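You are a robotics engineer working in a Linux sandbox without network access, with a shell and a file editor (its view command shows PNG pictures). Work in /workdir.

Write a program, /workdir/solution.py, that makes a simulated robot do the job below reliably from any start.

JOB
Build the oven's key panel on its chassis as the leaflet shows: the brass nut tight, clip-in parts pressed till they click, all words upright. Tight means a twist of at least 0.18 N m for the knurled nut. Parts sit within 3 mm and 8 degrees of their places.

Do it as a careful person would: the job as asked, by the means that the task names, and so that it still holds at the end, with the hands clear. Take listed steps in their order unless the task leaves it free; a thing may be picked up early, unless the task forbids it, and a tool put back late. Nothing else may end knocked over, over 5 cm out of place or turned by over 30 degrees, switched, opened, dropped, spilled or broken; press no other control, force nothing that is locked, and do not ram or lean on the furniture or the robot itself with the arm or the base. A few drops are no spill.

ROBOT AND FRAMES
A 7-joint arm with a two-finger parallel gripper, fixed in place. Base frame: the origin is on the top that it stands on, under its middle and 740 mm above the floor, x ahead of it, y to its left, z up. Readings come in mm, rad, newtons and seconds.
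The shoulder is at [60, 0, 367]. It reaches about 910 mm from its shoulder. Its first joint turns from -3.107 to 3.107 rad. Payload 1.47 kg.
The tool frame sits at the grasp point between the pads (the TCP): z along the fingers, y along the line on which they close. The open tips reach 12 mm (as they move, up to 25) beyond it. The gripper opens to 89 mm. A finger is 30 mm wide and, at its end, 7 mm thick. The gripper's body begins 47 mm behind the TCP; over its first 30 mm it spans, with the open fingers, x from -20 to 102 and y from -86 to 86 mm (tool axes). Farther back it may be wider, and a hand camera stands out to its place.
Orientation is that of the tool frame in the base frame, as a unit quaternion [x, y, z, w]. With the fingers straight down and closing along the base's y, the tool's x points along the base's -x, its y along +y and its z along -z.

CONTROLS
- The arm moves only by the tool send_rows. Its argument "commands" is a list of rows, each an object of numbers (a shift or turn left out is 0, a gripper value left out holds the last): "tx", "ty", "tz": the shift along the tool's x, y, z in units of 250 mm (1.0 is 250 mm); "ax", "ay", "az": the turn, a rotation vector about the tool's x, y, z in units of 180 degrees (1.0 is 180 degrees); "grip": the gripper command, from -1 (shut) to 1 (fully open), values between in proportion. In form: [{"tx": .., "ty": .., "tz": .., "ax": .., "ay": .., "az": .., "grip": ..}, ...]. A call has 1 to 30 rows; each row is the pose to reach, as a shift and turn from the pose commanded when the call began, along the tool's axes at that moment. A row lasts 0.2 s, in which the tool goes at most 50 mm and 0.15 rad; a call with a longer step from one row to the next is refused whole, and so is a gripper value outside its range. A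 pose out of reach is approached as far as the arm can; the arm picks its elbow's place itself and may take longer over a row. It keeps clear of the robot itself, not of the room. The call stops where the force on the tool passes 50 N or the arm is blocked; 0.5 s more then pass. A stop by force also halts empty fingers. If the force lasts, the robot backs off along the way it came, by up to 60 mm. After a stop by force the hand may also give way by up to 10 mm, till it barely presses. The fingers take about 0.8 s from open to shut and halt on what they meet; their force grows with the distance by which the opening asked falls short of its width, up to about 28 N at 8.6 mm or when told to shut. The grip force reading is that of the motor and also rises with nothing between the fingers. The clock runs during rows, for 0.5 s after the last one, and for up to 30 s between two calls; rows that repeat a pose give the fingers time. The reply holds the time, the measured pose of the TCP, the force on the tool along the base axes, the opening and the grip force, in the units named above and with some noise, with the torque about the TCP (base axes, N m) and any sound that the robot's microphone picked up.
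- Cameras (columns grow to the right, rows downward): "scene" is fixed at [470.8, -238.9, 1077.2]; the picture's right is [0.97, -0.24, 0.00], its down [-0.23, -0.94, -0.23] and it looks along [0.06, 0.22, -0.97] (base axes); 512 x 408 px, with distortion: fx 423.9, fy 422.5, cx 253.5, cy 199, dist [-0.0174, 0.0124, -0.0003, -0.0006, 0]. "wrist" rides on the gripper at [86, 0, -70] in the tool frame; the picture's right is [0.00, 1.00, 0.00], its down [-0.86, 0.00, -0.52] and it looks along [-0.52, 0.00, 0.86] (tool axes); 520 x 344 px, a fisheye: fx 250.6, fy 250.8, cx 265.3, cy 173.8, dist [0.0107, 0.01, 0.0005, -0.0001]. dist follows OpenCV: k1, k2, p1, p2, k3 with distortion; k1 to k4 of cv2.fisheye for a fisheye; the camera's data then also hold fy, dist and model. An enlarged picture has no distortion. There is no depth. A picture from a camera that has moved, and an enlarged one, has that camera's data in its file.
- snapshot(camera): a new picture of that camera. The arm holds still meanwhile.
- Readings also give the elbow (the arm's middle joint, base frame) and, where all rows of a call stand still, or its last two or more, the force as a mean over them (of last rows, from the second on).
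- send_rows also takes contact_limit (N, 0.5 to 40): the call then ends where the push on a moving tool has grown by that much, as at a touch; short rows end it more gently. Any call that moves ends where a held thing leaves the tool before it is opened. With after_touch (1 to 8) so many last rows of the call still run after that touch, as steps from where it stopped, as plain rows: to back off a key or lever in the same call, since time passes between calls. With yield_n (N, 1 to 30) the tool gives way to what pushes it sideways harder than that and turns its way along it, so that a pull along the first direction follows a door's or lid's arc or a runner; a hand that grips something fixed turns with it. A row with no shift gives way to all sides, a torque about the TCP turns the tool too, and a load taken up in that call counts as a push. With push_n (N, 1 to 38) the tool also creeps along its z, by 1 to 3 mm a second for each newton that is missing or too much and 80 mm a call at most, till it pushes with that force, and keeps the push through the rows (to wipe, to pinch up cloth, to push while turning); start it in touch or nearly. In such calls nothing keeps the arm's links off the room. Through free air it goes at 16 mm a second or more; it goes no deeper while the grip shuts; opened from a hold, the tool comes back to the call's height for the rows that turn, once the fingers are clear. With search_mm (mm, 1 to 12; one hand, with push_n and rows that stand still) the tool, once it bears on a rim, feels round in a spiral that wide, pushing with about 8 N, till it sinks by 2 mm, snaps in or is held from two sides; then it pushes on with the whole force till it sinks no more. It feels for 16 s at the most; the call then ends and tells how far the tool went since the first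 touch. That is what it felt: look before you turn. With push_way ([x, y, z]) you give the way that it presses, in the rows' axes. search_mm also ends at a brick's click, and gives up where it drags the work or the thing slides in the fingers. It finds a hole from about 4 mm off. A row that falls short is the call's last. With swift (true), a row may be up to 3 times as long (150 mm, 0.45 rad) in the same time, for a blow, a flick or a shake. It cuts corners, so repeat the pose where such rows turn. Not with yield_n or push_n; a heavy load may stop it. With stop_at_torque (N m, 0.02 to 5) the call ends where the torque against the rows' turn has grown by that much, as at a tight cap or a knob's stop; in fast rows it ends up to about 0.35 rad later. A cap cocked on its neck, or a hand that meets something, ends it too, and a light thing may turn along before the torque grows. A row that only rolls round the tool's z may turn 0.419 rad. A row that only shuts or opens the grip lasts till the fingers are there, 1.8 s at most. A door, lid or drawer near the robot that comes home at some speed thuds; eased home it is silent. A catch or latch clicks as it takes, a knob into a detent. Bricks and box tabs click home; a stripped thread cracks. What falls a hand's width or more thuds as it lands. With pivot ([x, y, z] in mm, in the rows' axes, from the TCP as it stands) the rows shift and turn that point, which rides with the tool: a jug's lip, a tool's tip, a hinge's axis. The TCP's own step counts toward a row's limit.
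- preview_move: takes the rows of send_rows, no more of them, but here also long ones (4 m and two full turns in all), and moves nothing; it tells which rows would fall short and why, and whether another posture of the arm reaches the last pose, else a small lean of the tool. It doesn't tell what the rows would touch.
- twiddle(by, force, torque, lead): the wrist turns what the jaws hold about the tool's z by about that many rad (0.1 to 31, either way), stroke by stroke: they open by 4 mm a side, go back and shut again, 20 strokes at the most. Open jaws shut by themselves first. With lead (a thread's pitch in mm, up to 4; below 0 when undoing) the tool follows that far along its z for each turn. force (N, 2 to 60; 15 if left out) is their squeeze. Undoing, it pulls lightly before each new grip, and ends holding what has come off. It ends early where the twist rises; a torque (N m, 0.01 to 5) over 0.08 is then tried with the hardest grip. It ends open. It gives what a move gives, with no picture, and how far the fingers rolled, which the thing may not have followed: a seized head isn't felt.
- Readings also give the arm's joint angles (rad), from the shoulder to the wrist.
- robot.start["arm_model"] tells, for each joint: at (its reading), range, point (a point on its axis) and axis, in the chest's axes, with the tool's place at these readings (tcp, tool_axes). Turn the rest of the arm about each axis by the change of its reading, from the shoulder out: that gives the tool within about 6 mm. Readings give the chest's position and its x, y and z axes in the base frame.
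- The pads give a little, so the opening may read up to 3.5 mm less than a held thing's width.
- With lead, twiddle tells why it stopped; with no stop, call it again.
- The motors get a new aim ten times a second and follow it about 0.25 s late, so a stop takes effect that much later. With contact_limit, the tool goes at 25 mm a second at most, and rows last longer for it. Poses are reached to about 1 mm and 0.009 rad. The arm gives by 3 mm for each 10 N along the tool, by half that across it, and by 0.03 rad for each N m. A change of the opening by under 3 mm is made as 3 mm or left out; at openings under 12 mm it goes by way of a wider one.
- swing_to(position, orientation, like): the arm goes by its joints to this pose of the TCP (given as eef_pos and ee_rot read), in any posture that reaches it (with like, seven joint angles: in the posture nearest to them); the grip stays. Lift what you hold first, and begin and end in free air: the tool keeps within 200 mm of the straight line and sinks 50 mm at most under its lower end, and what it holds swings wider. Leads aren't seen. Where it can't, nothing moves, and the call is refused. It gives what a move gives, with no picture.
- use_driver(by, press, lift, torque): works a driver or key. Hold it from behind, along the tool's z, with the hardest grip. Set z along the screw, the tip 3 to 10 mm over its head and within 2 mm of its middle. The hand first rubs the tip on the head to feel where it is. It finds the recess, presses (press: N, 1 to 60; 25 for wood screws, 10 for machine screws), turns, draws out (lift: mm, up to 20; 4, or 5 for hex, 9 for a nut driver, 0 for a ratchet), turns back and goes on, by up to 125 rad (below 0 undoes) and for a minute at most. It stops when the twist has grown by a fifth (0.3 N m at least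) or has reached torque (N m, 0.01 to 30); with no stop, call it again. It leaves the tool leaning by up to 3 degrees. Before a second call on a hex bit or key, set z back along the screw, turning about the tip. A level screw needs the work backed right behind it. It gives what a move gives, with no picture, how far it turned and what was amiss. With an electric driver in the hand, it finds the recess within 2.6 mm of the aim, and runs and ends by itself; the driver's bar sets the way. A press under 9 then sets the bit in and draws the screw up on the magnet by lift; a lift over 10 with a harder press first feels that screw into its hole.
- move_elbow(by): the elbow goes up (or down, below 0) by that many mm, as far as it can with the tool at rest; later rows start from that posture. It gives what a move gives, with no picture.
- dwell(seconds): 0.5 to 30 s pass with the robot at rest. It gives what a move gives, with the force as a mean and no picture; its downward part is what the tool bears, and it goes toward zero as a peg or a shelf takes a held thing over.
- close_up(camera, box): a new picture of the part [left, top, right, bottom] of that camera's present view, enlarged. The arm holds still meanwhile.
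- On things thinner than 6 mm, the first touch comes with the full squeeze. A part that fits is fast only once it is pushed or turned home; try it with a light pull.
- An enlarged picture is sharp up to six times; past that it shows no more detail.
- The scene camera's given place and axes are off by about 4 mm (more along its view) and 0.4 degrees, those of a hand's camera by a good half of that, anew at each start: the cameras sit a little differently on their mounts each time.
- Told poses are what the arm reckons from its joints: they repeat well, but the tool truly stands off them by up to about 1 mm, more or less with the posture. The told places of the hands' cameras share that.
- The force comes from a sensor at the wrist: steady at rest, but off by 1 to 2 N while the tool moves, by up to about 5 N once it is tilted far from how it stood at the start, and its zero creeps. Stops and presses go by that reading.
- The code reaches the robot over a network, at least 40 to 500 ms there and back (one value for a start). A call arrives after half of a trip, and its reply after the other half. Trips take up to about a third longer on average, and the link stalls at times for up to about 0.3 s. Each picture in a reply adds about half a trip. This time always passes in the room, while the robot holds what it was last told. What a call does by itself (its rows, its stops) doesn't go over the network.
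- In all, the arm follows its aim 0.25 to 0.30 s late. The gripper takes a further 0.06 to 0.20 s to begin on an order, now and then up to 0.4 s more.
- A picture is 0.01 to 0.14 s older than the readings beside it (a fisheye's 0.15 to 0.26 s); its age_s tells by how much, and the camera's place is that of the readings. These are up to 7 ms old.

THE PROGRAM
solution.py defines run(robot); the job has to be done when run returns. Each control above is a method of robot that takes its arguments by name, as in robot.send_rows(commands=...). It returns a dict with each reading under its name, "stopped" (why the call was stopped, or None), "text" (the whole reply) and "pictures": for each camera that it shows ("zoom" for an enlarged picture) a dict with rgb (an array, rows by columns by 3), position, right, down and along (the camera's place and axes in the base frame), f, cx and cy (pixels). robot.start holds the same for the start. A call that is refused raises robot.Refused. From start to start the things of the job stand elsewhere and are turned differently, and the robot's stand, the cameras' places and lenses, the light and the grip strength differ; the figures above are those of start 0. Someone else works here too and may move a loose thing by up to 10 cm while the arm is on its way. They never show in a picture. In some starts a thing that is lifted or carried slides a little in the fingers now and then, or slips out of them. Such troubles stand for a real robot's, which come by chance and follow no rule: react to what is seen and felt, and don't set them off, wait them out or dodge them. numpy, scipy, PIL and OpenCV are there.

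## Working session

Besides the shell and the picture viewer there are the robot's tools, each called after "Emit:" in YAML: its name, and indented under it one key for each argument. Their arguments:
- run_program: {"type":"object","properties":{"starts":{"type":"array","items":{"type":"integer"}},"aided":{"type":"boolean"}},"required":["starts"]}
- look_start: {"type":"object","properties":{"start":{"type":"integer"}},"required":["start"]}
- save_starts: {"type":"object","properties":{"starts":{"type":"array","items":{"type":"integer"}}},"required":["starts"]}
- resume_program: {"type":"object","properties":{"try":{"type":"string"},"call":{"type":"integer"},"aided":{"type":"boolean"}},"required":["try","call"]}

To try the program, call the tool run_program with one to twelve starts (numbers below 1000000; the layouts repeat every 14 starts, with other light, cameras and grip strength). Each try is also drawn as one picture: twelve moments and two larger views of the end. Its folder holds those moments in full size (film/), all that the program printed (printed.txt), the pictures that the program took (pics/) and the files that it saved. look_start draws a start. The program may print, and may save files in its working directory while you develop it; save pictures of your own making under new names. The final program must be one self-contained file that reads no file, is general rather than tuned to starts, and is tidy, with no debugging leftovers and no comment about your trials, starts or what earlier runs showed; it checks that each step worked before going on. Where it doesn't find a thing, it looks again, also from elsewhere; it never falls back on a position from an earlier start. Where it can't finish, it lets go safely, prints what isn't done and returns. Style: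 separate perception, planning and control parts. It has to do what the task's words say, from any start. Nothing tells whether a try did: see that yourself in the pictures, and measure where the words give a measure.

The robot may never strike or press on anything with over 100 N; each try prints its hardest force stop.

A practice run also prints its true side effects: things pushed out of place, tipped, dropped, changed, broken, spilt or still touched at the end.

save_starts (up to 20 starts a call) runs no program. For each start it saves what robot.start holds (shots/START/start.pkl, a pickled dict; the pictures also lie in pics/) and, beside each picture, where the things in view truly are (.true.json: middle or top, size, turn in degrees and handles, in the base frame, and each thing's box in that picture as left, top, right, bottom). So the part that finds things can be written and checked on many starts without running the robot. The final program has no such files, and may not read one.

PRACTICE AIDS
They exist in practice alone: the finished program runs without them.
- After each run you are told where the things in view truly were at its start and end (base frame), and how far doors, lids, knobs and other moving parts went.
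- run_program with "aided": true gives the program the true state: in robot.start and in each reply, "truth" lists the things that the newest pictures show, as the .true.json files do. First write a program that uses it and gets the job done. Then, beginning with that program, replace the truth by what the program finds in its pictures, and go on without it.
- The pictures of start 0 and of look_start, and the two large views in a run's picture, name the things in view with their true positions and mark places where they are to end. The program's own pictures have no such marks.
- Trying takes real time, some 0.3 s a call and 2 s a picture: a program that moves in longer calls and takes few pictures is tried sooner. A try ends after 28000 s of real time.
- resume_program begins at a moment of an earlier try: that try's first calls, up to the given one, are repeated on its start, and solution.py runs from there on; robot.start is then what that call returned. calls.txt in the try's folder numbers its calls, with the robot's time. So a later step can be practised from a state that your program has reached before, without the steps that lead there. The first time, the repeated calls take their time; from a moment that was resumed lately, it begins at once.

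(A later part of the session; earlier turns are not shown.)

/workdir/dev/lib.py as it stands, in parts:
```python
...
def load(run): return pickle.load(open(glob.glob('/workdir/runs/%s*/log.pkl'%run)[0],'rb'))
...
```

View /workdir/v/a.png

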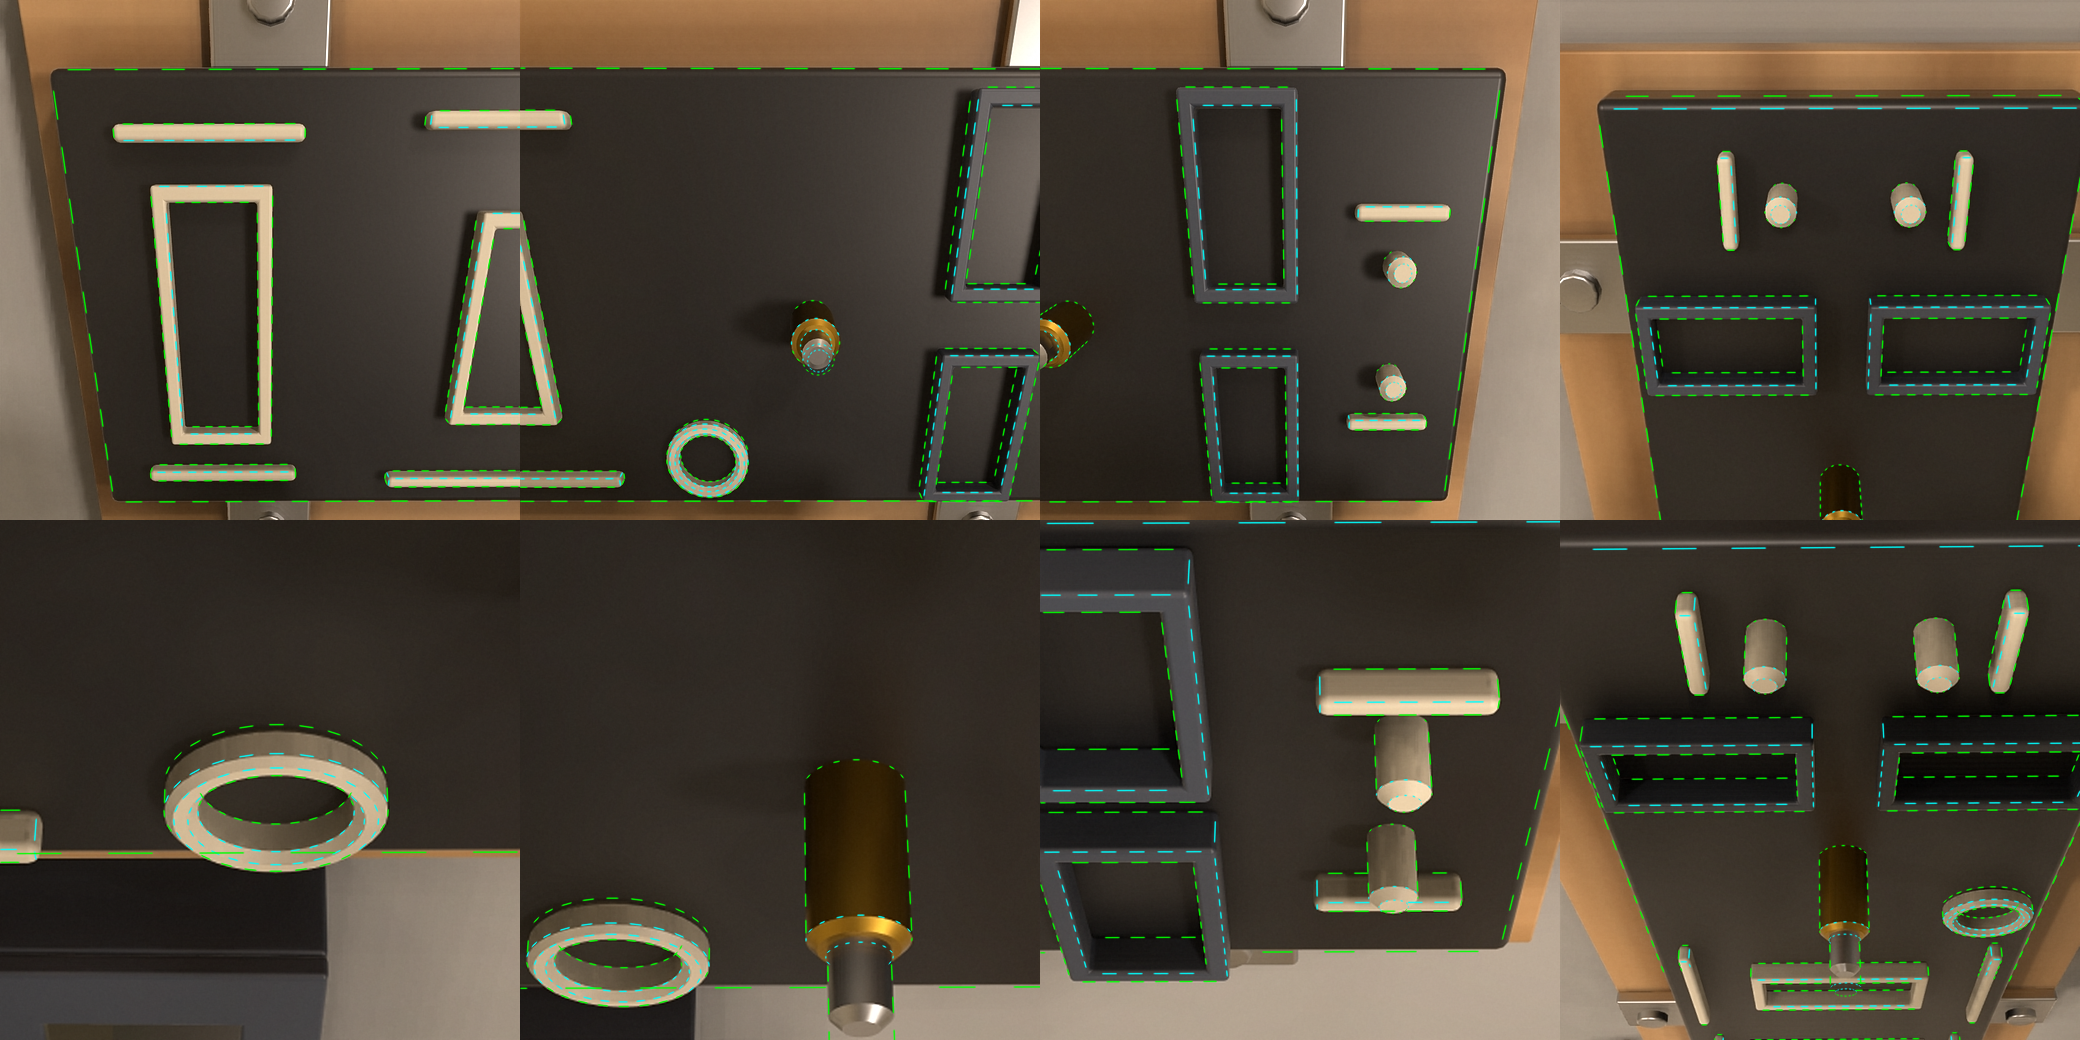

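```bash
cd /workdir && ls -la . src dev runs v | head -120 && cat src/00_head.py src/10_geometry.py src/30_view.py
```

```text
.:
total 56
drwxr-xr-x  9 agent agent 4096 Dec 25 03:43 .
drwxr-xr-x 22 root  root  4096 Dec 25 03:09 ..
drwxr-xr-x  2 agent agent 4096 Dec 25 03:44 dev
-rw-r--r--  1 agent agent  429 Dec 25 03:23 lm.py
-rw-r--r--  1 agent agent  748 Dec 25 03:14 mont.py
drwxr-xr-x  2 agent agent 4096 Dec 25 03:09 pics
drwxr-xr-x 10 agent agent 4096 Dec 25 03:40 runs
drwxr-xr-x 15 agent agent 4096 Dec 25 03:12 shots
-rw-r--r--  1 agent agent 5125 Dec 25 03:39 solution.py
drwxr-xr-x  2 agent agent 4096 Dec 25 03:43 src
drwxr-xr-x  3 agent agent 4096 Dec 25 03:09 start0
drwxr-xr-x  2 agent agent 4096 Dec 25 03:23 v

dev:
total 52
drwxr-xr-x 2 agent agent 4096 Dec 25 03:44 .
drwxr-xr-x 9 agent agent 4096 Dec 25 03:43 ..
-rw-r--r-- 1 agent agent 4212 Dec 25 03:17 base.py
-rw-r--r-- 1 agent agent 6246 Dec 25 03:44 ch.pkl
-rw-r--r-- 1 agent agent  990 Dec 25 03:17 e1.py
-rw-r--r-- 1 agent agent  874 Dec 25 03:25 e2.py
-rw-r--r-- 1 agent agent 1403 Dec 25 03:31 e3.py
-rw-r--r-- 1 agent agent  913 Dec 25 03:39 e4.py
-rw-r--r-- 1 agent agent 2856 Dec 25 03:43 lib.py
-rw-r--r-- 1 agent agent 3206 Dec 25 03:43 m_ch.py
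-rw-r--r-- 1 agent agent 1158 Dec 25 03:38 rect.py

runs:
total 40
drwxr-xr-x 10 agent agent 4096 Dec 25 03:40 .
drwxr-xr-x  9 agent agent 4096 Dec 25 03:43 ..
drwxr-xr-x  3 agent agent 4096 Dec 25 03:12 002_start1
drwxr-xr-x  4 agent agent 4096 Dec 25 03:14 003_start0
drwxr-xr-x  4 agent agent 4096 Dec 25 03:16 004_start0
drwxr-xr-x  4 agent agent 4096 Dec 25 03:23 005_start4
drwxr-xr-x  4 agent agent 4096 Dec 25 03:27 006_start4
drwxr-xr-x  4 agent agent 4096 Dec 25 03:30 007_start9
drwxr-xr-x  4 agent agent 4096 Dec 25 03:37 008_start13
drwxr-xr-x  4 agent agent 4096 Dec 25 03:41 009_start4

src:
total 32
drwxr-xr-x 2 agent agent 4096 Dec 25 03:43 .
drwxr-xr-x 9 agent agent 4096 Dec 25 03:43 ..
-rw-r--r-- 1 agent agent  494 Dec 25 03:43 00_head.py
-rw-r--r-- 1 agent agent 9162 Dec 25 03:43 10_geometry.py
-rw-r--r-- 1 agent agent 4874 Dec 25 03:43 30_view.py

v:
total 11944
drwxr-xr-x 2 agent agent    4096 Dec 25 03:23 .
drwxr-xr-x 9 agent agent    4096 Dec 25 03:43 ..
-rw-r--r-- 1 agent agent 2349483 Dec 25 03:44 a.png
-rw-r--r-- 1 agent agent 2280668 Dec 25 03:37 b.png
-rw-r--r-- 1 agent agent 4090221 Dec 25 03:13 sc.png
-rw-r--r-- 1 agent agent 3494686 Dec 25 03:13 wr.png
"""Builds the microwave oven key panel on its chassis, in the order of the leaflet.

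Lengths are in mm, angles in rad unless a name says otherwise, poses are 4x4 matrices.
The file has five parts: geometry, product data, perception, planning and control.
"""
import itertools
import re
from dataclasses import dataclass, field

import cv2
import numpy as np
from scipy import ndimage
from scipy.optimize import least_squares, linear_sum_assignment
from scipy.spatial.transform import Rotation


# =============================================================================
# Geometry
# =============================================================================

UP = np.array([0.0, 0.0, 1.0])


def unit(v):
    v = np.asarray(v, float)
    return v / np.maximum(np.linalg.norm(v, axis=-1, keepdims=True), 1e-12)


def wrap(angle, period=2 * np.pi):
    return (angle + period / 2) % period - period / 2


def pose(position=(0, 0, 0), turn=(0, 0, 0)):
    """Pose from a position and a rotation vector."""
    T = np.eye(4)
    T[:3, :3] = cv2.Rodrigues(np.array(turn, float))[0]
    T[:3, 3] = position
    return T


def flat_pose(x, y, z=0.0, yaw=0.0):
    return pose((x, y, z), (0, 0, yaw))


def inverse(T):
    out = np.eye(4)
    out[:3, :3] = T[:3, :3].T
    out[:3, 3] = -T[:3, :3].T @ T[:3, 3]
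    return out


def apply(T, points):
    return np.asarray(points, float) @ T[:3, :3].T + T[:3, 3]


def shifted(T, by):
    out = T.copy()
    out[:3, 3] += by
    return out


def turn_of(T):
    return Rotation.from_matrix(T[:3, :3]).as_rotvec()


def yaw_of(T):
    return np.arctan2(T[1, 0], T[0, 0])


def heading(yaw):
    return np.array([np.cos(yaw), np.sin(yaw), 0.0])


def tool_pose(position, yaw, pitch=0.0, roll=0.0):
    """Fingers down with the camera side towards yaw; a positive pitch swings the tips that way."""
    return flat_pose(*position, yaw) @ pose(turn=(np.pi + roll, 0, 0)) @ pose(turn=(0, pitch, 0))


class Shape:
    """A thing as the camera sees it: short pieces of its edges, round walls, and solids that hide them."""

    def __init__(self):
        self.pieces, self.walls, self.blocks, self.posts = [], [], [], []

    def edge(self, a, b, face1, face2, bevel=0.0, weight=1.0, tone=0, step=4.0):
        """A straight convex edge between two faces; tone is +1 for a light thing on a dark ground."""
        a, b = np.array(a, float), np.array(b, float)
        length = np.linalg.norm(b - a)
        count = max(1, int(round(length / step)))
        for share in (np.arange(count) + 0.5) / count:
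            middle = (a + b) / 2 + (b - a) * (share - 0.5) * (1 - min(2.0 / length, 0.4))
            self.pieces.append(np.r_[middle, (b - a) / length, face1, face2, 0.4 * length / count, bevel, weight, tone])
        return self

    def rim(self, size, z, up, at=(0, 0), inward=False, **look):
        """The four edges of a rectangle at height z; up is +1 on a top face, -1 on a bottom face."""
        half, centre = np.array(size) / 2, np.r_[at, z]
        for axis, side in itertools.product((0, 1), (-1, 1)):
            out, along = np.eye(3)[axis] * side, np.eye(3)[1 - axis] * half[1 - axis]
            middle = centre + out * half[axis]
            self.edge(middle - along, middle + along, UP * up, -out if inward else out, **look)
        return self

    def block(self, size, z0, z1, at=(0, 0)):
        half = np.array(size) / 2
        self.blocks.append(np.r_[np.array(at) - half, z0, np.array(at) + half, z1])
        return self

    def box(self, size, z0, z1, at=(0, 0), solid=True, **look):
        self.rim(size, z1, 1, at, **look).rim(size, z0, -1, at, **look)
        if z1 - z0 > 3.5:
            for sx, sy in itertools.product((-1, 1), (-1, 1)):
                corner = np.array(at) + np.array(size) * (sx, sy) / 2
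                self.edge(np.r_[corner, z0], np.r_[corner, z1], (sx, 0, 0), (0, sy, 0), **look)
        return self.block(size, z0, z1, at) if solid else self

    def collar(self, outer, inner, z0, z1, at=(0, 0), **look):
        """A rectangular wall round an opening."""
        self.box(outer, z0, z1, at, solid=False, **look)
        self.rim(inner, z1, 1, at, True, **look).rim(inner, z0, -1, at, True, **look)
        for axis, side in itertools.product((0, 1), (-1, 1)):
            size, shift = list(outer), np.zeros(2)
            size[axis] = (outer[axis] - inner[axis]) / 2
            shift[axis] = side * (outer[axis] + inner[axis]) / 4
            self.block(size, z0, z1, np.array(at) + shift)
        return self

    def circle(self, radius, z, face1, face2, at=(0, 0), bevel=0.0, weight=1.0, tone=0, count=24):
        """A round edge between two faces whose normals are given as (outward, upward)."""
        for angle in np.arange(count) * 2 * np.pi / count:
            out = heading(angle)
            faces = [unit(out * face[0] + UP * face[1]) for face in (face1, face2)]
            self.pieces.append(np.r_[np.r_[at, z] + out * radius, np.cross(UP, out), faces[0], faces[1],
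                                     min(2.4 / count, 0.1) * radius, bevel, weight, tone])
        return self

    def turned(self, profile, at=(0, 0), **look):
        """A turned body; its profile of (radius, z) runs from the underside over the outside to the top."""
        profile = np.array(profile, float)
        steps = np.diff(profile, axis=0)
        faces = unit(np.c_[steps[:, 1], -steps[:, 0]])
        for (radius, z), face1, face2 in zip(profile[1:-1], faces[:-1], faces[1:]):
            if face1[0] * face2[1] - face1[1] * face2[0] > 0.05:
                self.circle(radius, z, face1, face2, at, **look)
        for (r0, z0), (r1, z1) in zip(profile[:-1], profile[1:]):
            if abs(r1 - r0) < 1e-6 and z1 - z0 > 2:
                self.posts.append(np.r_[at, r0, z0, z1])
                self.walls.append(np.r_[at, r0, z0, z1, look.get("weight", 1.0), look.get("tone", 0)])
        return self

    def add(self, other, at=(0, 0, 0), edges=True):
        """Take in another shape, shifted; without its edges it only hides things."""
        at = np.array(at, float)
        if edges:
            self.pieces += [np.r_[p[:3] + at, p[3:]] for p in other.pieces]
            self.walls += [w + np.r_[at[:2], 0, at[2], at[2], 0, 0] for w in other.walls]
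        self.blocks += [b + np.r_[at, at] for b in other.blocks]
        self.posts += [p + np.r_[at[:2], 0, at[2], at[2]] for p in other.posts]
        return self

    def hides(self, points, eye, margin=-0.15):
        """Which points a solid, grown by margin, hides from the eye."""
        hidden = np.zeros(len(points), bool)
        ray = eye - points
        ray = np.where(np.abs(ray) < 1e-9, 1e-9, ray)
        if self.blocks:
            blocks = np.array(self.blocks)
            t0 = (blocks[None, :, :3] - margin - points[:, None]) / ray[:, None]
            t1 = (blocks[None, :, 3:] + margin - points[:, None]) / ray[:, None]
            enter, leave = np.minimum(t0, t1).max(2), np.maximum(t0, t1).min(2)
            hidden |= ((enter < leave) & (leave > 0) & (enter < 1)).any(1)
        for x, y, radius, z0, z1 in self.posts:
            t0, t1 = (z0 - margin - points[:, 2]) / ray[:, 2], (z1 + margin - points[:, 2]) / ray[:, 2]
            first, last = np.maximum(np.minimum(t0, t1), 0), np.minimum(np.maximum(t0, t1), 1)
            offset = points[:, :2] - (x, y)
            nearest = np.clip(-(offset * ray[:, :2]).sum(1) / (ray[:, :2] ** 2).sum(1), first, last)
            hidden |= (first < last) & (np.linalg.norm(offset + ray[:, :2] * nearest[:, None], axis=1) < radius + margin)
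        return hidden

    def seen_from(self, eye, cull=True):
        """The edge pieces as seen from the eye (in the shape's frame); hidden ones get no weight or are left out."""
        rows = list(self.pieces)
        for x, y, radius, z0, z1, weight, tone in self.walls:
            towards = np.arctan2(eye[1] - y, eye[0] - x)
            spread = np.arccos(min(radius / max(np.hypot(eye[0] - x, eye[1] - y), 1e-6), 1.0))
            count = max(1, int(round((z1 - z0) / 3)))
            for side, k in itertools.product((-1, 1), range(count)):
                out = heading(towards + side * spread)
                along = np.cross(UP, out)
                rows.append(np.r_[np.r_[x, y, z0 + (z1 - z0) * (k + 0.5) / count] + out * radius, UP, unit(out + along),
                                  unit(out - along), 0.4 * (z1 - z0) / count, 0.0, weight * (spread > 0.9), tone])
        rows = np.array(rows)
        points, tangent, face1, face2 = (rows[:, k:k + 3] for k in (0, 3, 6, 9))
        half, bevel, weight, tone = rows[:, 12:].T
        view = unit(eye - points)
        facing = np.c_[(face1 * view).sum(1), (face2 * view).sum(1)]
        outline = facing.min(1) < 0.0
        out = unit(np.cross(tangent, view))
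        out *= np.where(((face1 + face2) * out).sum(1) < 0, -1.0, 1.0)[:, None]
        weight = weight * np.where(outline, 1.0, np.where(facing.min(1) < 0.15, 0.5, 0.3))
        weight = weight * (facing.max(1) > 0.15) * (np.abs((tangent * view).sum(1)) < 0.93)
        weight = weight * ~self.hides(points, eye)
        points = points + bevel[:, None] * (np.where(outline[:, None], out, unit(face1 + face2)) - face1 - face2)
        edges = Edges(points, tangent * half[:, None], out, weight, tone * outline, outline)
        return edges.pick(weight > 0) if cull else edges


@dataclass
class Edges:
    points: np.ndarray
    span: np.ndarray
    out: np.ndarray
    weight: np.ndarray
    tone: np.ndarray
    outline: np.ndarray

    def pick(self, which):
        return Edges(*(values[which] for values in vars(self).values()))


# =============================================================================
# Perception: pictures and the fitting of shapes to them
# =============================================================================

class View:
    """A picture with its camera's pose in the base frame."""

    def __init__(self, picture, correction=np.eye(4)):
        self.rgb = np.asarray(picture["rgb"], np.float32)
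        self.told = np.eye(4)
        self.told[:3, :3] = Rotation.from_matrix(np.c_[picture["right"], picture["down"], picture["along"]]).as_matrix()
        self.told[:3, 3] = picture["position"]
        self.pose = self.told @ correction
        self.focal = np.array([picture["f"], picture.get("fy", picture["f"])], float)
        self.centre = np.array([picture["cx"], picture["cy"]], float)
        self.model, self.dist = picture.get("model"), picture.get("dist")
        self.size = np.array(self.rgb.shape[1::-1])
        self.shade = np.sqrt(self.rgb + 12.0)

    def pixels(self, points):
        """Pixels of points given in the camera's frame."""
        xy, depth = points[..., :2], points[..., 2:]
        if self.model == "fisheye":
            radius = np.maximum(np.linalg.norm(xy, axis=-1, keepdims=True), 1e-9)
            angle = np.arctan2(radius, depth)
            xy = xy / radius * angle * (1 + sum(k * angle ** (2 * i + 2) for i, k in enumerate(self.dist)))
        else:
            xy = xy / np.maximum(depth, 1e-3)
            if self.model == "radial":
                square = np.minimum((xy ** 2).sum(-1, keepdims=True), 1.0)
                xy = xy * (1 + self.dist[0] * square + self.dist[1] * square ** 2)
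        return xy * self.focal + self.centre

    def project(self, points):
        return self.pixels(apply(inverse(self.pose), points))

    def shows(self, pixels, border=4):
        return ((pixels > border) & (pixels < self.size - 1 - border)).all(-1)

    def sample(self, pixels, image=None):
        image = self.rgb if image is None else image
        grid = np.asarray(pixels, np.float32).reshape(-1, pixels.shape[-2], 2)
        values = cv2.remap(image, grid, None, cv2.INTER_LINEAR, borderMode=cv2.BORDER_REPLICATE)
        return values.reshape(pixels.shape[:-1] + image.shape[2:])

    def edge_pixels(self, edges, in_camera):
        """Middles, half spans and outward normals of edge pieces in the picture."""
        middle = self.pixels(apply(in_camera, edges.points))
        span = self.pixels(apply(in_camera, edges.points + edges.span)) - middle
        normal = unit(span[:, ::-1] * (1, -1))
        outward = self.pixels(apply(in_camera, edges.points + 0.3 * edges.out)) - middle
        return middle, span, normal * np.where((normal * outward).sum(1) < 0, -1.0, 1.0)[:, None]


class Matches:
    """For each edge piece, the few steps in colour that the picture shows across it."""

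    def __init__(self, view, edges, in_camera, reach):
        self.view, self.edges = view, edges
        self.middle, span, self.normal = view.edge_pixels(edges, in_camera)
        across = np.arange(-np.ceil(reach) - 3, np.ceil(reach) + 3.1, 0.5)
        grid = (self.middle[:, None, None] + np.linspace(-1, 1, 7)[None, :, None, None] * span[:, None, None]
                + across[None, None, :, None] * self.normal[:, None, None])
        slope = ndimage.gaussian_filter1d(view.sample(grid, view.shade).mean(1), 1.8, axis=1, order=1) * 2
        strength = np.linalg.norm(slope, axis=2)
        strength *= slope.sum(2) * edges.tone[:, None] <= 0
        before, here, after = strength[:, :-2], strength[:, 1:-1], strength[:, 2:]
        peak = (here > before) & (here >= after) & (np.abs(across[1:-1]) <= reach)
        place = across[1:-1] + 0.25 * (after - before) / np.maximum(2 * here - before - after, 1e-6)
        best = np.argsort(-here * peak, axis=1)[:, :3]
        self.offset = np.take_along_axis(place, best, 1)
        self.strength = np.take_along_axis(here * peak, best, 1)
        self.inside = view.shows(self.middle - span) & view.shows(self.middle + span)

    def misses(self, in_camera, points=None):
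        """How far each piece lies from where it was sought, along its normal, in pixels."""
        points = self.edges.points if points is None else points
        return ((self.view.pixels(apply(in_camera, points)) - self.middle) * self.normal).sum(1)

    def choose(self, in_camera, spread):
        """The step that goes with each piece at this pose, and the trust in it."""
        gap = self.offset - self.misses(in_camera)[:, None]
        clear = self.strength ** 2 / (self.strength ** 2 + 0.15 ** 2)
        close = 1 / (1 + (gap / spread) ** 2) ** 2
        best = np.argmax(np.sqrt(self.strength) * clear * close, axis=1)[:, None]
        take = lambda values: np.take_along_axis(values, best, 1)[:, 0]
        return take(self.offset), take(clear * close) * self.inside
```

```bash
cd /workdir && cat dev/base.py dev/lib.py dev/m_ch.py mont.py lm.py
```

```text
import numpy as np, cv2, pickle, time
from scipy.spatial.transform import Rotation as R
def down(yaw, tilt=0):
    """yaw: base direction (deg) of the tool's x (camera side)"""
    return R.from_euler('z',yaw,degrees=True)*R.from_quat([1,0,0,0])*R.from_euler('y',tilt,degrees=True)
def tip(o): return 12+np.sqrt(55**2-(o/2-9.035)**2)-42.04
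FK=np.array([0.0107,0.01,0.0005,-0.0001])
class Arm:
    def __init__(s,robot):
        s.robot=robot; s.r=robot.start; s.sync(); s.log=[]; s.truth={}; s.note(s.r); s.verbose=True
    def sync(s):
        s.p=np.array(s.r['eef_pos'],float); s.R=R.from_quat(s.r['ee_rot'])
    def note(s,r):
        for t in r.get('truth') or []:
            key=t['name']
            if key=='coil spring':
                for k in ('spring0','spring1'):
                    if k not in s.truth or np.hypot(*(np.array(s.truth[k]['centre'][:2])-t['centre'][:2]))<5: key=k;break
            s.truth[key]=t
    def say(s,tag):
        r=s.r
        extra=[l for l in r['text'].split('\n') if l.split(':')[0] not in ('time','eef_pos','ee_rot','wrist_force','ft_torque','opening','grasp_force','joint angles','elbow','chest position','chest axes',"joints allow a turn about the tool's z of")]
        if s.verbose: print('%-14s t=%.1f p=%s err=%s rerr=%s F=%s T=%s o=%.1f g=%.1f %s %s'%(tag,r['time'],r['eef_pos'],np.round(np.array(r['eef_pos'])-s.p,1),np.round(np.degrees((R.from_quat(r['ee_rot'])*s.R.inv()).as_rotvec()),1),r['wrist_force'],r['ft_torque'],r['opening'],r['grasp_force'],r['stopped'],extra))
    def move(s,p=None,rot=None,grip=None,step=45,rstep=0.14,hold=0,tag='move',**kw):
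        p=s.p if p is None else np.array(p,float); rot=s.R if rot is None else rot
        d=s.R.inv().apply(p-s.p); w=(s.R.inv()*rot).as_rotvec()
        n=int(max(1,np.ceil(np.linalg.norm(d)/step),np.ceil(np.linalg.norm(w)/rstep)))
        if n+hold>30:
            s.move(s.p+(p-s.p)/2,s.R*R.from_rotvec(w/2),grip,step,rstep,0,tag,**kw)
            return s.move(p,rot,grip,step,rstep,hold,tag,**kw)
        rows=[dict(zip(['tx','ty','tz','ax','ay','az'],map(float,np.r_[d/250,w/np.pi]*min(k,n)/n))) for k in range(1,n+hold+1)]
        if grip is not None:
            for x in rows: x['grip']=float(grip/44.5-1)
        s.r=s.robot.send_rows(commands=rows,**kw); s.p=p; s.R=rot
        s.say(tag)
        if s.r['stopped'] or 'push_n' in kw: s.sync()
        return s.r
    def swing(s,p,rot,like=None):
        kw={} if like is None else {'like':[float(a) for a in like]}
        s.r=s.robot.swing_to(position=[float(a) for a in p],orientation=[float(a) for a in rot.as_quat()],**kw); s.p=np.array(p,float); s.R=rot; s.say('swing')
    def go(s,p,yaw,tilt=0):
        q1=np.arctan2(p[1],p[0]); q7=(q1-np.radians(yaw)+np.pi)%(2*np.pi)-np.pi
        s.swing(p,down(yaw,tilt),[q1,0.4,0,2.0,0,0.7,np.clip(q7,-3,3)])
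    def dwell(s,t=0.5):
        s.r=s.robot.dwell(seconds=t); s.say('dwell')
    def keep(s,tag,r,cam):
        s.note(r); s.log.append(dict(tag=tag,pic=r['pictures'][cam],p=s.r['eef_pos'],q=s.r['ee_rot'],cp=s.p.copy(),cq=s.R.as_quat(),o=s.r['opening'],j=s.r['joint angles'],truth=r.get('truth')))
        return r['pictures'][cam]
    def snap(s,tag,cam='wrist'):
        return s.keep(tag,s.robot.snapshot(camera=cam),cam)
    def zoom(s,tag,P,rad):
        P=np.array(P,float); t=s.R.inv().apply(P-s.p)-np.array([85.7,0,-70.9])
        c=np.array([t[1],-0.855*t[0]-0.519*t[2],-0.519*t[0]+0.855*t[2]])
        th=np.arctan2(np.hypot(c[0],c[1]),c[2]); rr=th*(1+FK[0]*th**2+FK[1]*th**4)*250.6/max(np.hypot(c[0],c[1]),1e-9)
        u,v=265.3+c[0]*rr,173.8+c[1]*rr; h=max(rad/np.linalg.norm(c)*250.6,20)
        box=[int(max(0,u-h)),int(max(0,v-h)),int(min(519,u+h)),int(min(343,v+h))]
        return s.keep(tag,s.robot.close_up(camera='wrist',box=box),'zoom')
    def szoom(s,tag,P,rad):
        c=s.robot.start['pictures']['scene']; d=np.array(P)-c['position']; z=d@c['along']
        u,v=c['cx']+c['f']*(d@c['right'])/z,c['cy']+c['f']*(d@c['down'])/z; h=rad/z*c['f']
        box=[int(max(0,u-h)),int(max(0,v-h)),int(min(511,u+h)),int(min(407,v+h))]
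        return s.keep(tag,s.robot.close_up(camera='scene',box=box),'zoom')
    def dump(s): pickle.dump(s.log,open('log.pkl','wb'))
import glob,pickle,sys
for f in sorted(glob.glob('/workdir/src/*.py')): exec(compile(open(f).read(),f,'exec'))
np.set_printoptions(precision=2,suppress=True,linewidth=170)
sys.path.insert(0,'/workdir')
from mont import mont
def load(run): return pickle.load(open(glob.glob('/workdir/runs/%s*/log.pkl'%run)[0],'rb'))
def draw(view,edges,in_cam,scale=1,trust=None,im=None):
    if im is None: im=cv2.resize(view.rgb[:,:,::-1].astype('u1'),None,fx=scale,fy=scale,interpolation=cv2.INTER_CUBIC)
    m,s,n=view.edge_pixels(edges,in_cam)
    for k,(a,b) in enumerate(zip(m-s*.6,m+s*.6)):
        if np.abs(a).max()>5000: continue
        c=(0,255,0) if edges.outline[k] else (255,255,0)
        if trust is not None and trust[k]<0.3: c=(0,0,255)
        cv2.line(im,tuple(int(x) for x in ((a+.5)*scale-.5)*16),tuple(int(x) for x in ((b+.5)*scale-.5)*16),c,1,cv2.LINE_AA,4)
    return im
def bundle(views,build,x0,sig,incam,rounds=((14,8),(10,4),(6,2),(4,1.2),(3,1.0),(3,1.0)),hide=None):
    """x: dict of params. build(x)->Shape; incam(x,i)->pose of shape in camera i"""
    keys=list(x0); v0=np.array([x0[k] for k in keys],float); v=v0.copy(); sg=np.array([sig.get(k,sig.get('*')) for k in keys])
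    D=lambda v: dict(zip(keys,v))
    for reach,spread in rounds:
        x=D(v); sh=build(x); ms=[]
        for i,vw in enumerate(views):
            T=incam(x,i); e=sh.seen_from(inverse(T)[:3,3],cull=False); keep=(e.weight>0)&vw.shows(vw.pixels(apply(T,e.points)))
            if hide is not None: keep&=~hide(i,apply(T,e.points))
            ms.append((Matches(vw,e.pick(keep),T,reach),keep))
        def miss(x,sh,only=None):
            out=[]
            for i,(m,keep) in enumerate(ms):
                T=incam(x,i)
                out.append(m.misses(T,None if sh is None else sh.seen_from(inverse(T)[:3,3],cull=False).points[keep]))
            return np.concatenate(out)
        r0=miss(x,None); J=np.zeros((len(r0),len(v)))
        for j,k in enumerate(keys):
            d=v.copy(); d[j]+=1e-3; x1=D(d)
            J[:,j]=(miss(x1,build(x1) if not k.startswith('_') else None)-r0)/1e-3
        dv=np.zeros(len(v)); off=np.concatenate([m.offset for m,_ in ms]); st=np.concatenate([m.strength for m,_ in ms]); wt=np.concatenate([m.edges.weight*m.inside for m,_ in ms])
        for it in range(8):
            gap=off-(r0+J@dv)[:,None]; clear=st**2/(st**2+.15**2); close=1/(1+(gap/spread)**2)**2
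            b=np.argmax(np.sqrt(st)*clear*close,1)[:,None]; tk=lambda a:np.take_along_axis(a,b,1)[:,0]
            w=tk(clear*close)*wt/0.5**2
            H=J.T@(J*w[:,None])+np.diag(1/sg**2); dv=np.linalg.solve(H,J.T@(w*(tk(off)-r0))-(v-v0)/sg**2)
        v=v+dv; g=tk(off)-r0-J@dv
        print('reach',reach,'rms %.2f'%np.sqrt((w*g**2).sum()/w.sum()),'inl %.2f'%((w*.25).sum()/wt.sum()))
    return D(v),dict(zip(keys,np.sqrt(np.diag(np.linalg.inv(H)))))
exec(open('/workdir/dev/lib.py').read())
L=load('006'); L=[e for e in L if e['tag']!='w']; V=[View(e['pic']) for e in L]
def build(x):
    s=Shape(); z=x['z']; c=dict(tone=1,bevel=x['bv']); rb=dict(tone=1,bevel=x['rbv'])
    s.collar((x['d_ox'],x['d_oy']),(x['d_ix'],x['d_iy']),z,z+x['d_h'],(x['d_x'],x['d_y']),**c)
    s.collar((x['s_ox'],x['s_oy']),(x['s_ix'],x['s_iy']),z,z+x['s_h'],(0,x['s_y']),**c)
    for k in (-1,1):
        s.box((x['rw'],x['dr_l']),z,z+x['rh'],(k*x['dr_x'],x['dr_y']),**rb)
        s.box((x['rw'],x['sr_l']),z,z+x['rh'],(k*x['sr_x'],x['sr_y']),**rb)
        s.box((x['rw'],x['or_l']),z,z+x['orh'],(k*x['or_x'],x['or_y']),**rb)
        s.collar((x['w_ox'],x['w_oy']),(x['w_ix'],x['w_iy']),z,z+x['w_h'],(k*x['w_x'],x['w_y']),bevel=x['bv'])
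        s.turned([(0,z),(x['p_r'],z),(x['p_r'],z+x['p_h']-x['p_c']),(x['p_r']-x['p_c'],z+x['p_h']),(0,z+x['p_h'])],(k*x['p_x'],x['p_y']),tone=1,count=12)
    ro,ri,h,c=x['b_ro'],x['b_ri'],z+x['b_h'],x['b_c']
    s.turned([(ri,z),(ro,z),(ro,h-c),(ro-c,h),(ri+c,h),(ri,h-c),(ri,z),(ri+1,z)],(x['b_x'],x['b_y']),tone=1)
    s.posts.pop()
    s.turned([(0,z),(x['u_r'],z),(x['u_r'],z+x['u_h']-x['u_c']),(x['u_r']-x['u_c'],z+x['u_h']),(x['t_r'],z+x['u_h']),(x['t_r'],z+x['t_h']-x['t_c']),(x['t_r']-x['t_c'],z+x['t_h']),(0,z+x['t_h'])],(x['u_x'],x['u_y']),count=16)
    s.box((x['pl_x'],x['pl_y']),x['wd_z'],z,(0,0),bevel=1.0,step=9.1,weight=.5)
    return s
x0=dict(z=27,bv=.4,rbv=.9,d_ox=56.6,d_oy=24.6,d_ix=50.6,d_iy=18.6,d_h=5,d_x=0,d_y=102,s_ox=46.6,s_oy=24.6,s_ix=40.6,s_iy=18.6,s_h=5,s_y=33.7,rw=3,rh=4,dr_l=37,dr_x=37.3,dr_y=102,sr_l=51,sr_x=39.3,sr_y=33.7,or_l=19,orh=4,or_x=23.3,or_y=-115,
 w_ox=38.6,w_oy=22.6,w_ix=32.6,w_iy=16.6,w_h=6,w_x=25,w_y=-81,p_r=3,p_h=10,p_c=1.2,p_x=13,p_y=-115,b_ro=10.2,b_ri=7.3,b_h=4,b_c=.6,b_x=-33.5,b_y=-14.3,u_r=5,u_h=20,u_c=1,t_r=3,t_h=31,t_c=1.2,u_x=0,u_y=-41,pl_x=92.5,pl_y=262,wd_z=15)
G=dict(_x=499.3,_y=13,_a=0.2,_hx=0,_hy=0,_hz=0,_ha=0,_hb=0,_hc=0)
def camp(x,i):
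    T=V[i].told@pose([x['_hx'],x['_hy'],x['_hz']],np.radians([x['_ha'],x['_hb'],x['_hc']]))
    if '_v0x' in x: T=shifted(T,[x['_v%d%s'%(i,k)] for k in 'xyz'])@pose(turn=np.radians([x['_v%d%s'%(i,k)] for k in 'abc']))
    return T
incam=lambda x,i: inverse(camp(x,i))@flat_pose(x['_x'],x['_y'],x.get('_z',0),np.radians(x['_a']))
if __name__=='__main__':
    sh=build(x0)
    g,_=bundle(V,lambda x:sh,dict(G,_z=0),{'*':3,'_ha':.3,'_hb':.3,'_hc':.3},incam,rounds=((25,15),(20,10),(14,6),(10,4)))
    print({k:round(v,2) for k,v in g.items()})
    x0['z']+=g.pop('_z'); x0['wd_z']=x0['z']-12
    x={**x0,**g}; sig={'*':2}
    for i in range(len(V)):
        for k in 'xyz': x['_v%d%s'%(i,k)]=0; sig['_v%d%s'%(i,k)]=.2
        for k in 'abc': x['_v%d%s'%(i,k)]=0; sig['_v%d%s'%(i,k)]=.03
    x,sd=bundle(V,build,x,sig,incam,rounds=((10,4),(8,3),(6,2),(4,1.2),(3,1.0)))
    print({k:round(float(v),2) for k,v in x.items() if not k.startswith('_v')})
    for i in range(len(V)): print(L[i]['tag'],np.array([x['_v%d%s'%(i,k)] for k in 'xyzabc']))
    pickle.dump(x,open('/workdir/dev/ch.pkl','wb'))
    sh=build(x); mont([draw(V[i],sh.seen_from(inverse(incam(x,i))[:3,3]),incam(x,i)) for i in (0,2,3,7,18,19,21,26)],'/workdir/v/a.png',4,1)
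import sys,cv2,numpy as np
def mont(files,out,cols=3,scale=1.0,label=True):
    ims=[cv2.imread(f) if isinstance(f,str) else f for f in files]
    ims=[cv2.resize(i,None,fx=scale,fy=scale,interpolation=cv2.INTER_CUBIC if scale>1 else cv2.INTER_AREA) for i in ims]
    h=max(i.shape[0] for i in ims); w=max(i.shape[1] for i in ims)
    rows=(len(ims)+cols-1)//cols
    M=np.zeros((rows*h,cols*w,3),np.uint8)
    for k,i in enumerate(ims):
        if label and isinstance(files[k],str): cv2.putText(i,files[k].split('/')[-1][:-4],(3,14),0,0.5,(0,255,255),1)
        M[k//cols*h:k//cols*h+i.shape[0],k%cols*w:k%cols*w+i.shape[1]]=i
    cv2.imwrite(out,M)
if __name__=='__main__':
    mont(sys.argv[4:],sys.argv[1],int(sys.argv[2]),float(sys.argv[3]))
import sys,pickle,cv2,re
from mont import mont
L=pickle.load(open(sys.argv[1]+'/log.pkl','rb'))
pat=sys.argv[2]; cols=int(sys.argv[3]); sc=float(sys.argv[4])
ims=[]
for i,e in enumerate(L):
    if re.search(pat,e['tag']):
        im=e['pic']['rgb'][:,:,::-1].copy(); cv2.putText(im,'%d %s'%(i,e['tag']),(3,16),0,0.55,(0,255,255),1); ims.append(im)
print(len(ims)); mont(ims,sys.argv[5] if len(sys.argv)>5 else 'v/a.png',cols,sc)
```

View /workdir/start0/pics/000_scene.png

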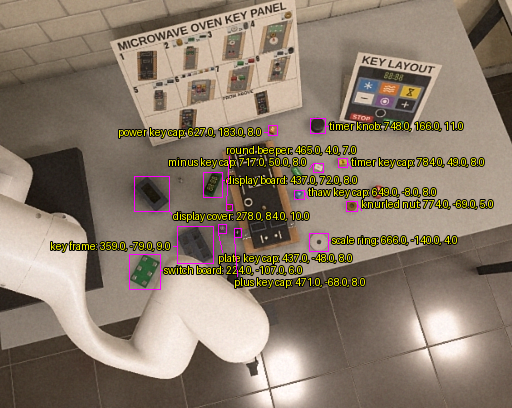

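```bash
cd /workdir && python3 - <<'E'
import pickle
for r in ['005_start4','008_start13','007_start9','009_start4']:
    L=pickle.load(open('runs/%s/log.pkl'%r,'rb'))
    print(r,[(i,e['tag']) for i,e in enumerate(L)])
E
python3 lm.py runs/005_start4 '\|0\|' 6 0.6
```

```text
005_start4 [(0, 's'), (1, 'w'), (2, 'w'), (3, 'w'), (4, 'scale ring|0|top'), (5, 'scale ring|0|obl'), (6, 'scale ring|1|top'), (7, 'scale ring|1|obl'), (8, 'scale ring|2|top'), (9, 'scale ring|3|top'), (10, 'spring0|0|top'), (11, 'spring0|0|obl'), (12, 'spring0|1|top'), (13, 'spring0|1|obl'), (14, 'spring0|2|top'), (15, 'spring0|3|top'), (16, 'spring1|0|top'), (17, 'spring1|0|obl'), (18, 'spring1|1|top'), (19, 'spring1|1|obl'), (20, 'spring1|2|top'), (21, 'spring1|3|top'), (22, 'display board|0|top'), (23, 'display board|0|obl'), (24, 'display board|2|top'), (25, 'display board|3|top'), (26, 'display cover|0|top'), (27, 'display cover|0|obl'), (28, 'display cover|1|top'), (29, 'display cover|1|obl'), (30, 'display cover|2|top'), (31, 'display cover|3|top'), (32, 'switch board|0|top'), (33, 'switch board|0|obl'), (34, 'key frame|1|top'), (35, 'key frame|1|obl'), (36, 'thaw key cap|0|top'), (37, 'thaw key cap|0|obl'), (38, 'thaw key cap|3|top'), (39, 'plate key cap|0|top'), (40, 'plate key cap|0|obl'), (41, 'plus key cap|0|top'), (42, 'plus key cap|0|obl'), (43, 'round beeper|0|top'), (44, 'round beeper|0|obl'), (45, 'round beeper|1|top'), (46, 'round beeper|1|obl'), (47, 'round beeper|2|top'), (48, 'round beeper|3|top'), (49, 'knurled nut|0|top'), (50, 'knurled nut|0|obl'), (51, 'knurled nut|1|top'), (52, 'knurled nut|1|obl'), (53, 'knurled nut|2|top'), (54, 'knurled nut|3|top'), (55, 'timer knob|0|top'), (56, 'timer knob|0|obl'), (57, 'timer knob|1|top'), (58, 'timer knob|1|obl'), (59, 'timer knob|2|top'),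 (60, 'timer knob|3|top'), (61, 'stop key cap|0|top'), (62, 'stop key cap|0|obl'), (63, 'stop key cap|1|top'), (64, 'stop key cap|1|obl'), (65, 'stop key cap|2|top'), (66, 'stop key cap|3|top'), (67, 'start key cap|0|top'), (68, 'start key cap|0|obl'), (69, 'start key cap|1|top'), (70, 'start key cap|1|obl'), (71, 'start key cap|2|top'), (72, 'start key cap|3|top')]
008_start13 [(0, 'open'), (1, 'open|hand'), (2, 'open|under'), (3, 'open|under'), (4, 'switch board|hand'), (5, 'switch board|under'), (6, 'switch board|under'), (7, 'display board|hand'), (8, 'display board|under'), (9, 'display board|under'), (10, 'key frame|hand'), (11, 'key frame|under'), (12, 'key frame|under'), (13, 'display cover|hand'), (14, 'display cover|under'), (15, 'display cover|under'), (16, 'timer knob|hand'), (17, 'timer knob|under'), (18, 'timer knob|under'), (19, 'thaw key cap|hand'), (20, 'thaw key cap|under'), (21, 'thaw key cap|under'), (22, 'round beeper|hand'), (23, 'round beeper|under'), (24, 'round beeper|under')]
007_start9 [(0, 's'), (1, 'w'), (2, 'z'), (3, 'z'), (4, 'switch board|hand'), (5, 'display board|hand'), (6, 'key frame|hand'), (7, 'display cover|hand'), (8, 'timer knob|hand'), (9, 'power key cap|hand'), (10, 'round beeper|hand')]
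009_start4 [(0, 'static'), (1, 'static'), (2, 'static'), (3, 'static'), (4, 'static'), (5, 'static'), (6, 'static'), (7, 'static'), (8, 'static2'), (9, 'static2'), (10, 'static2'), (11, 'static2'), (12, 'step'), (13, 'step'), (14, 'step'), (15, 'step'), (16, 'step'), (17, 'step'), (18, 'step'), (19, 'step'), (20, 'step')]
28
```

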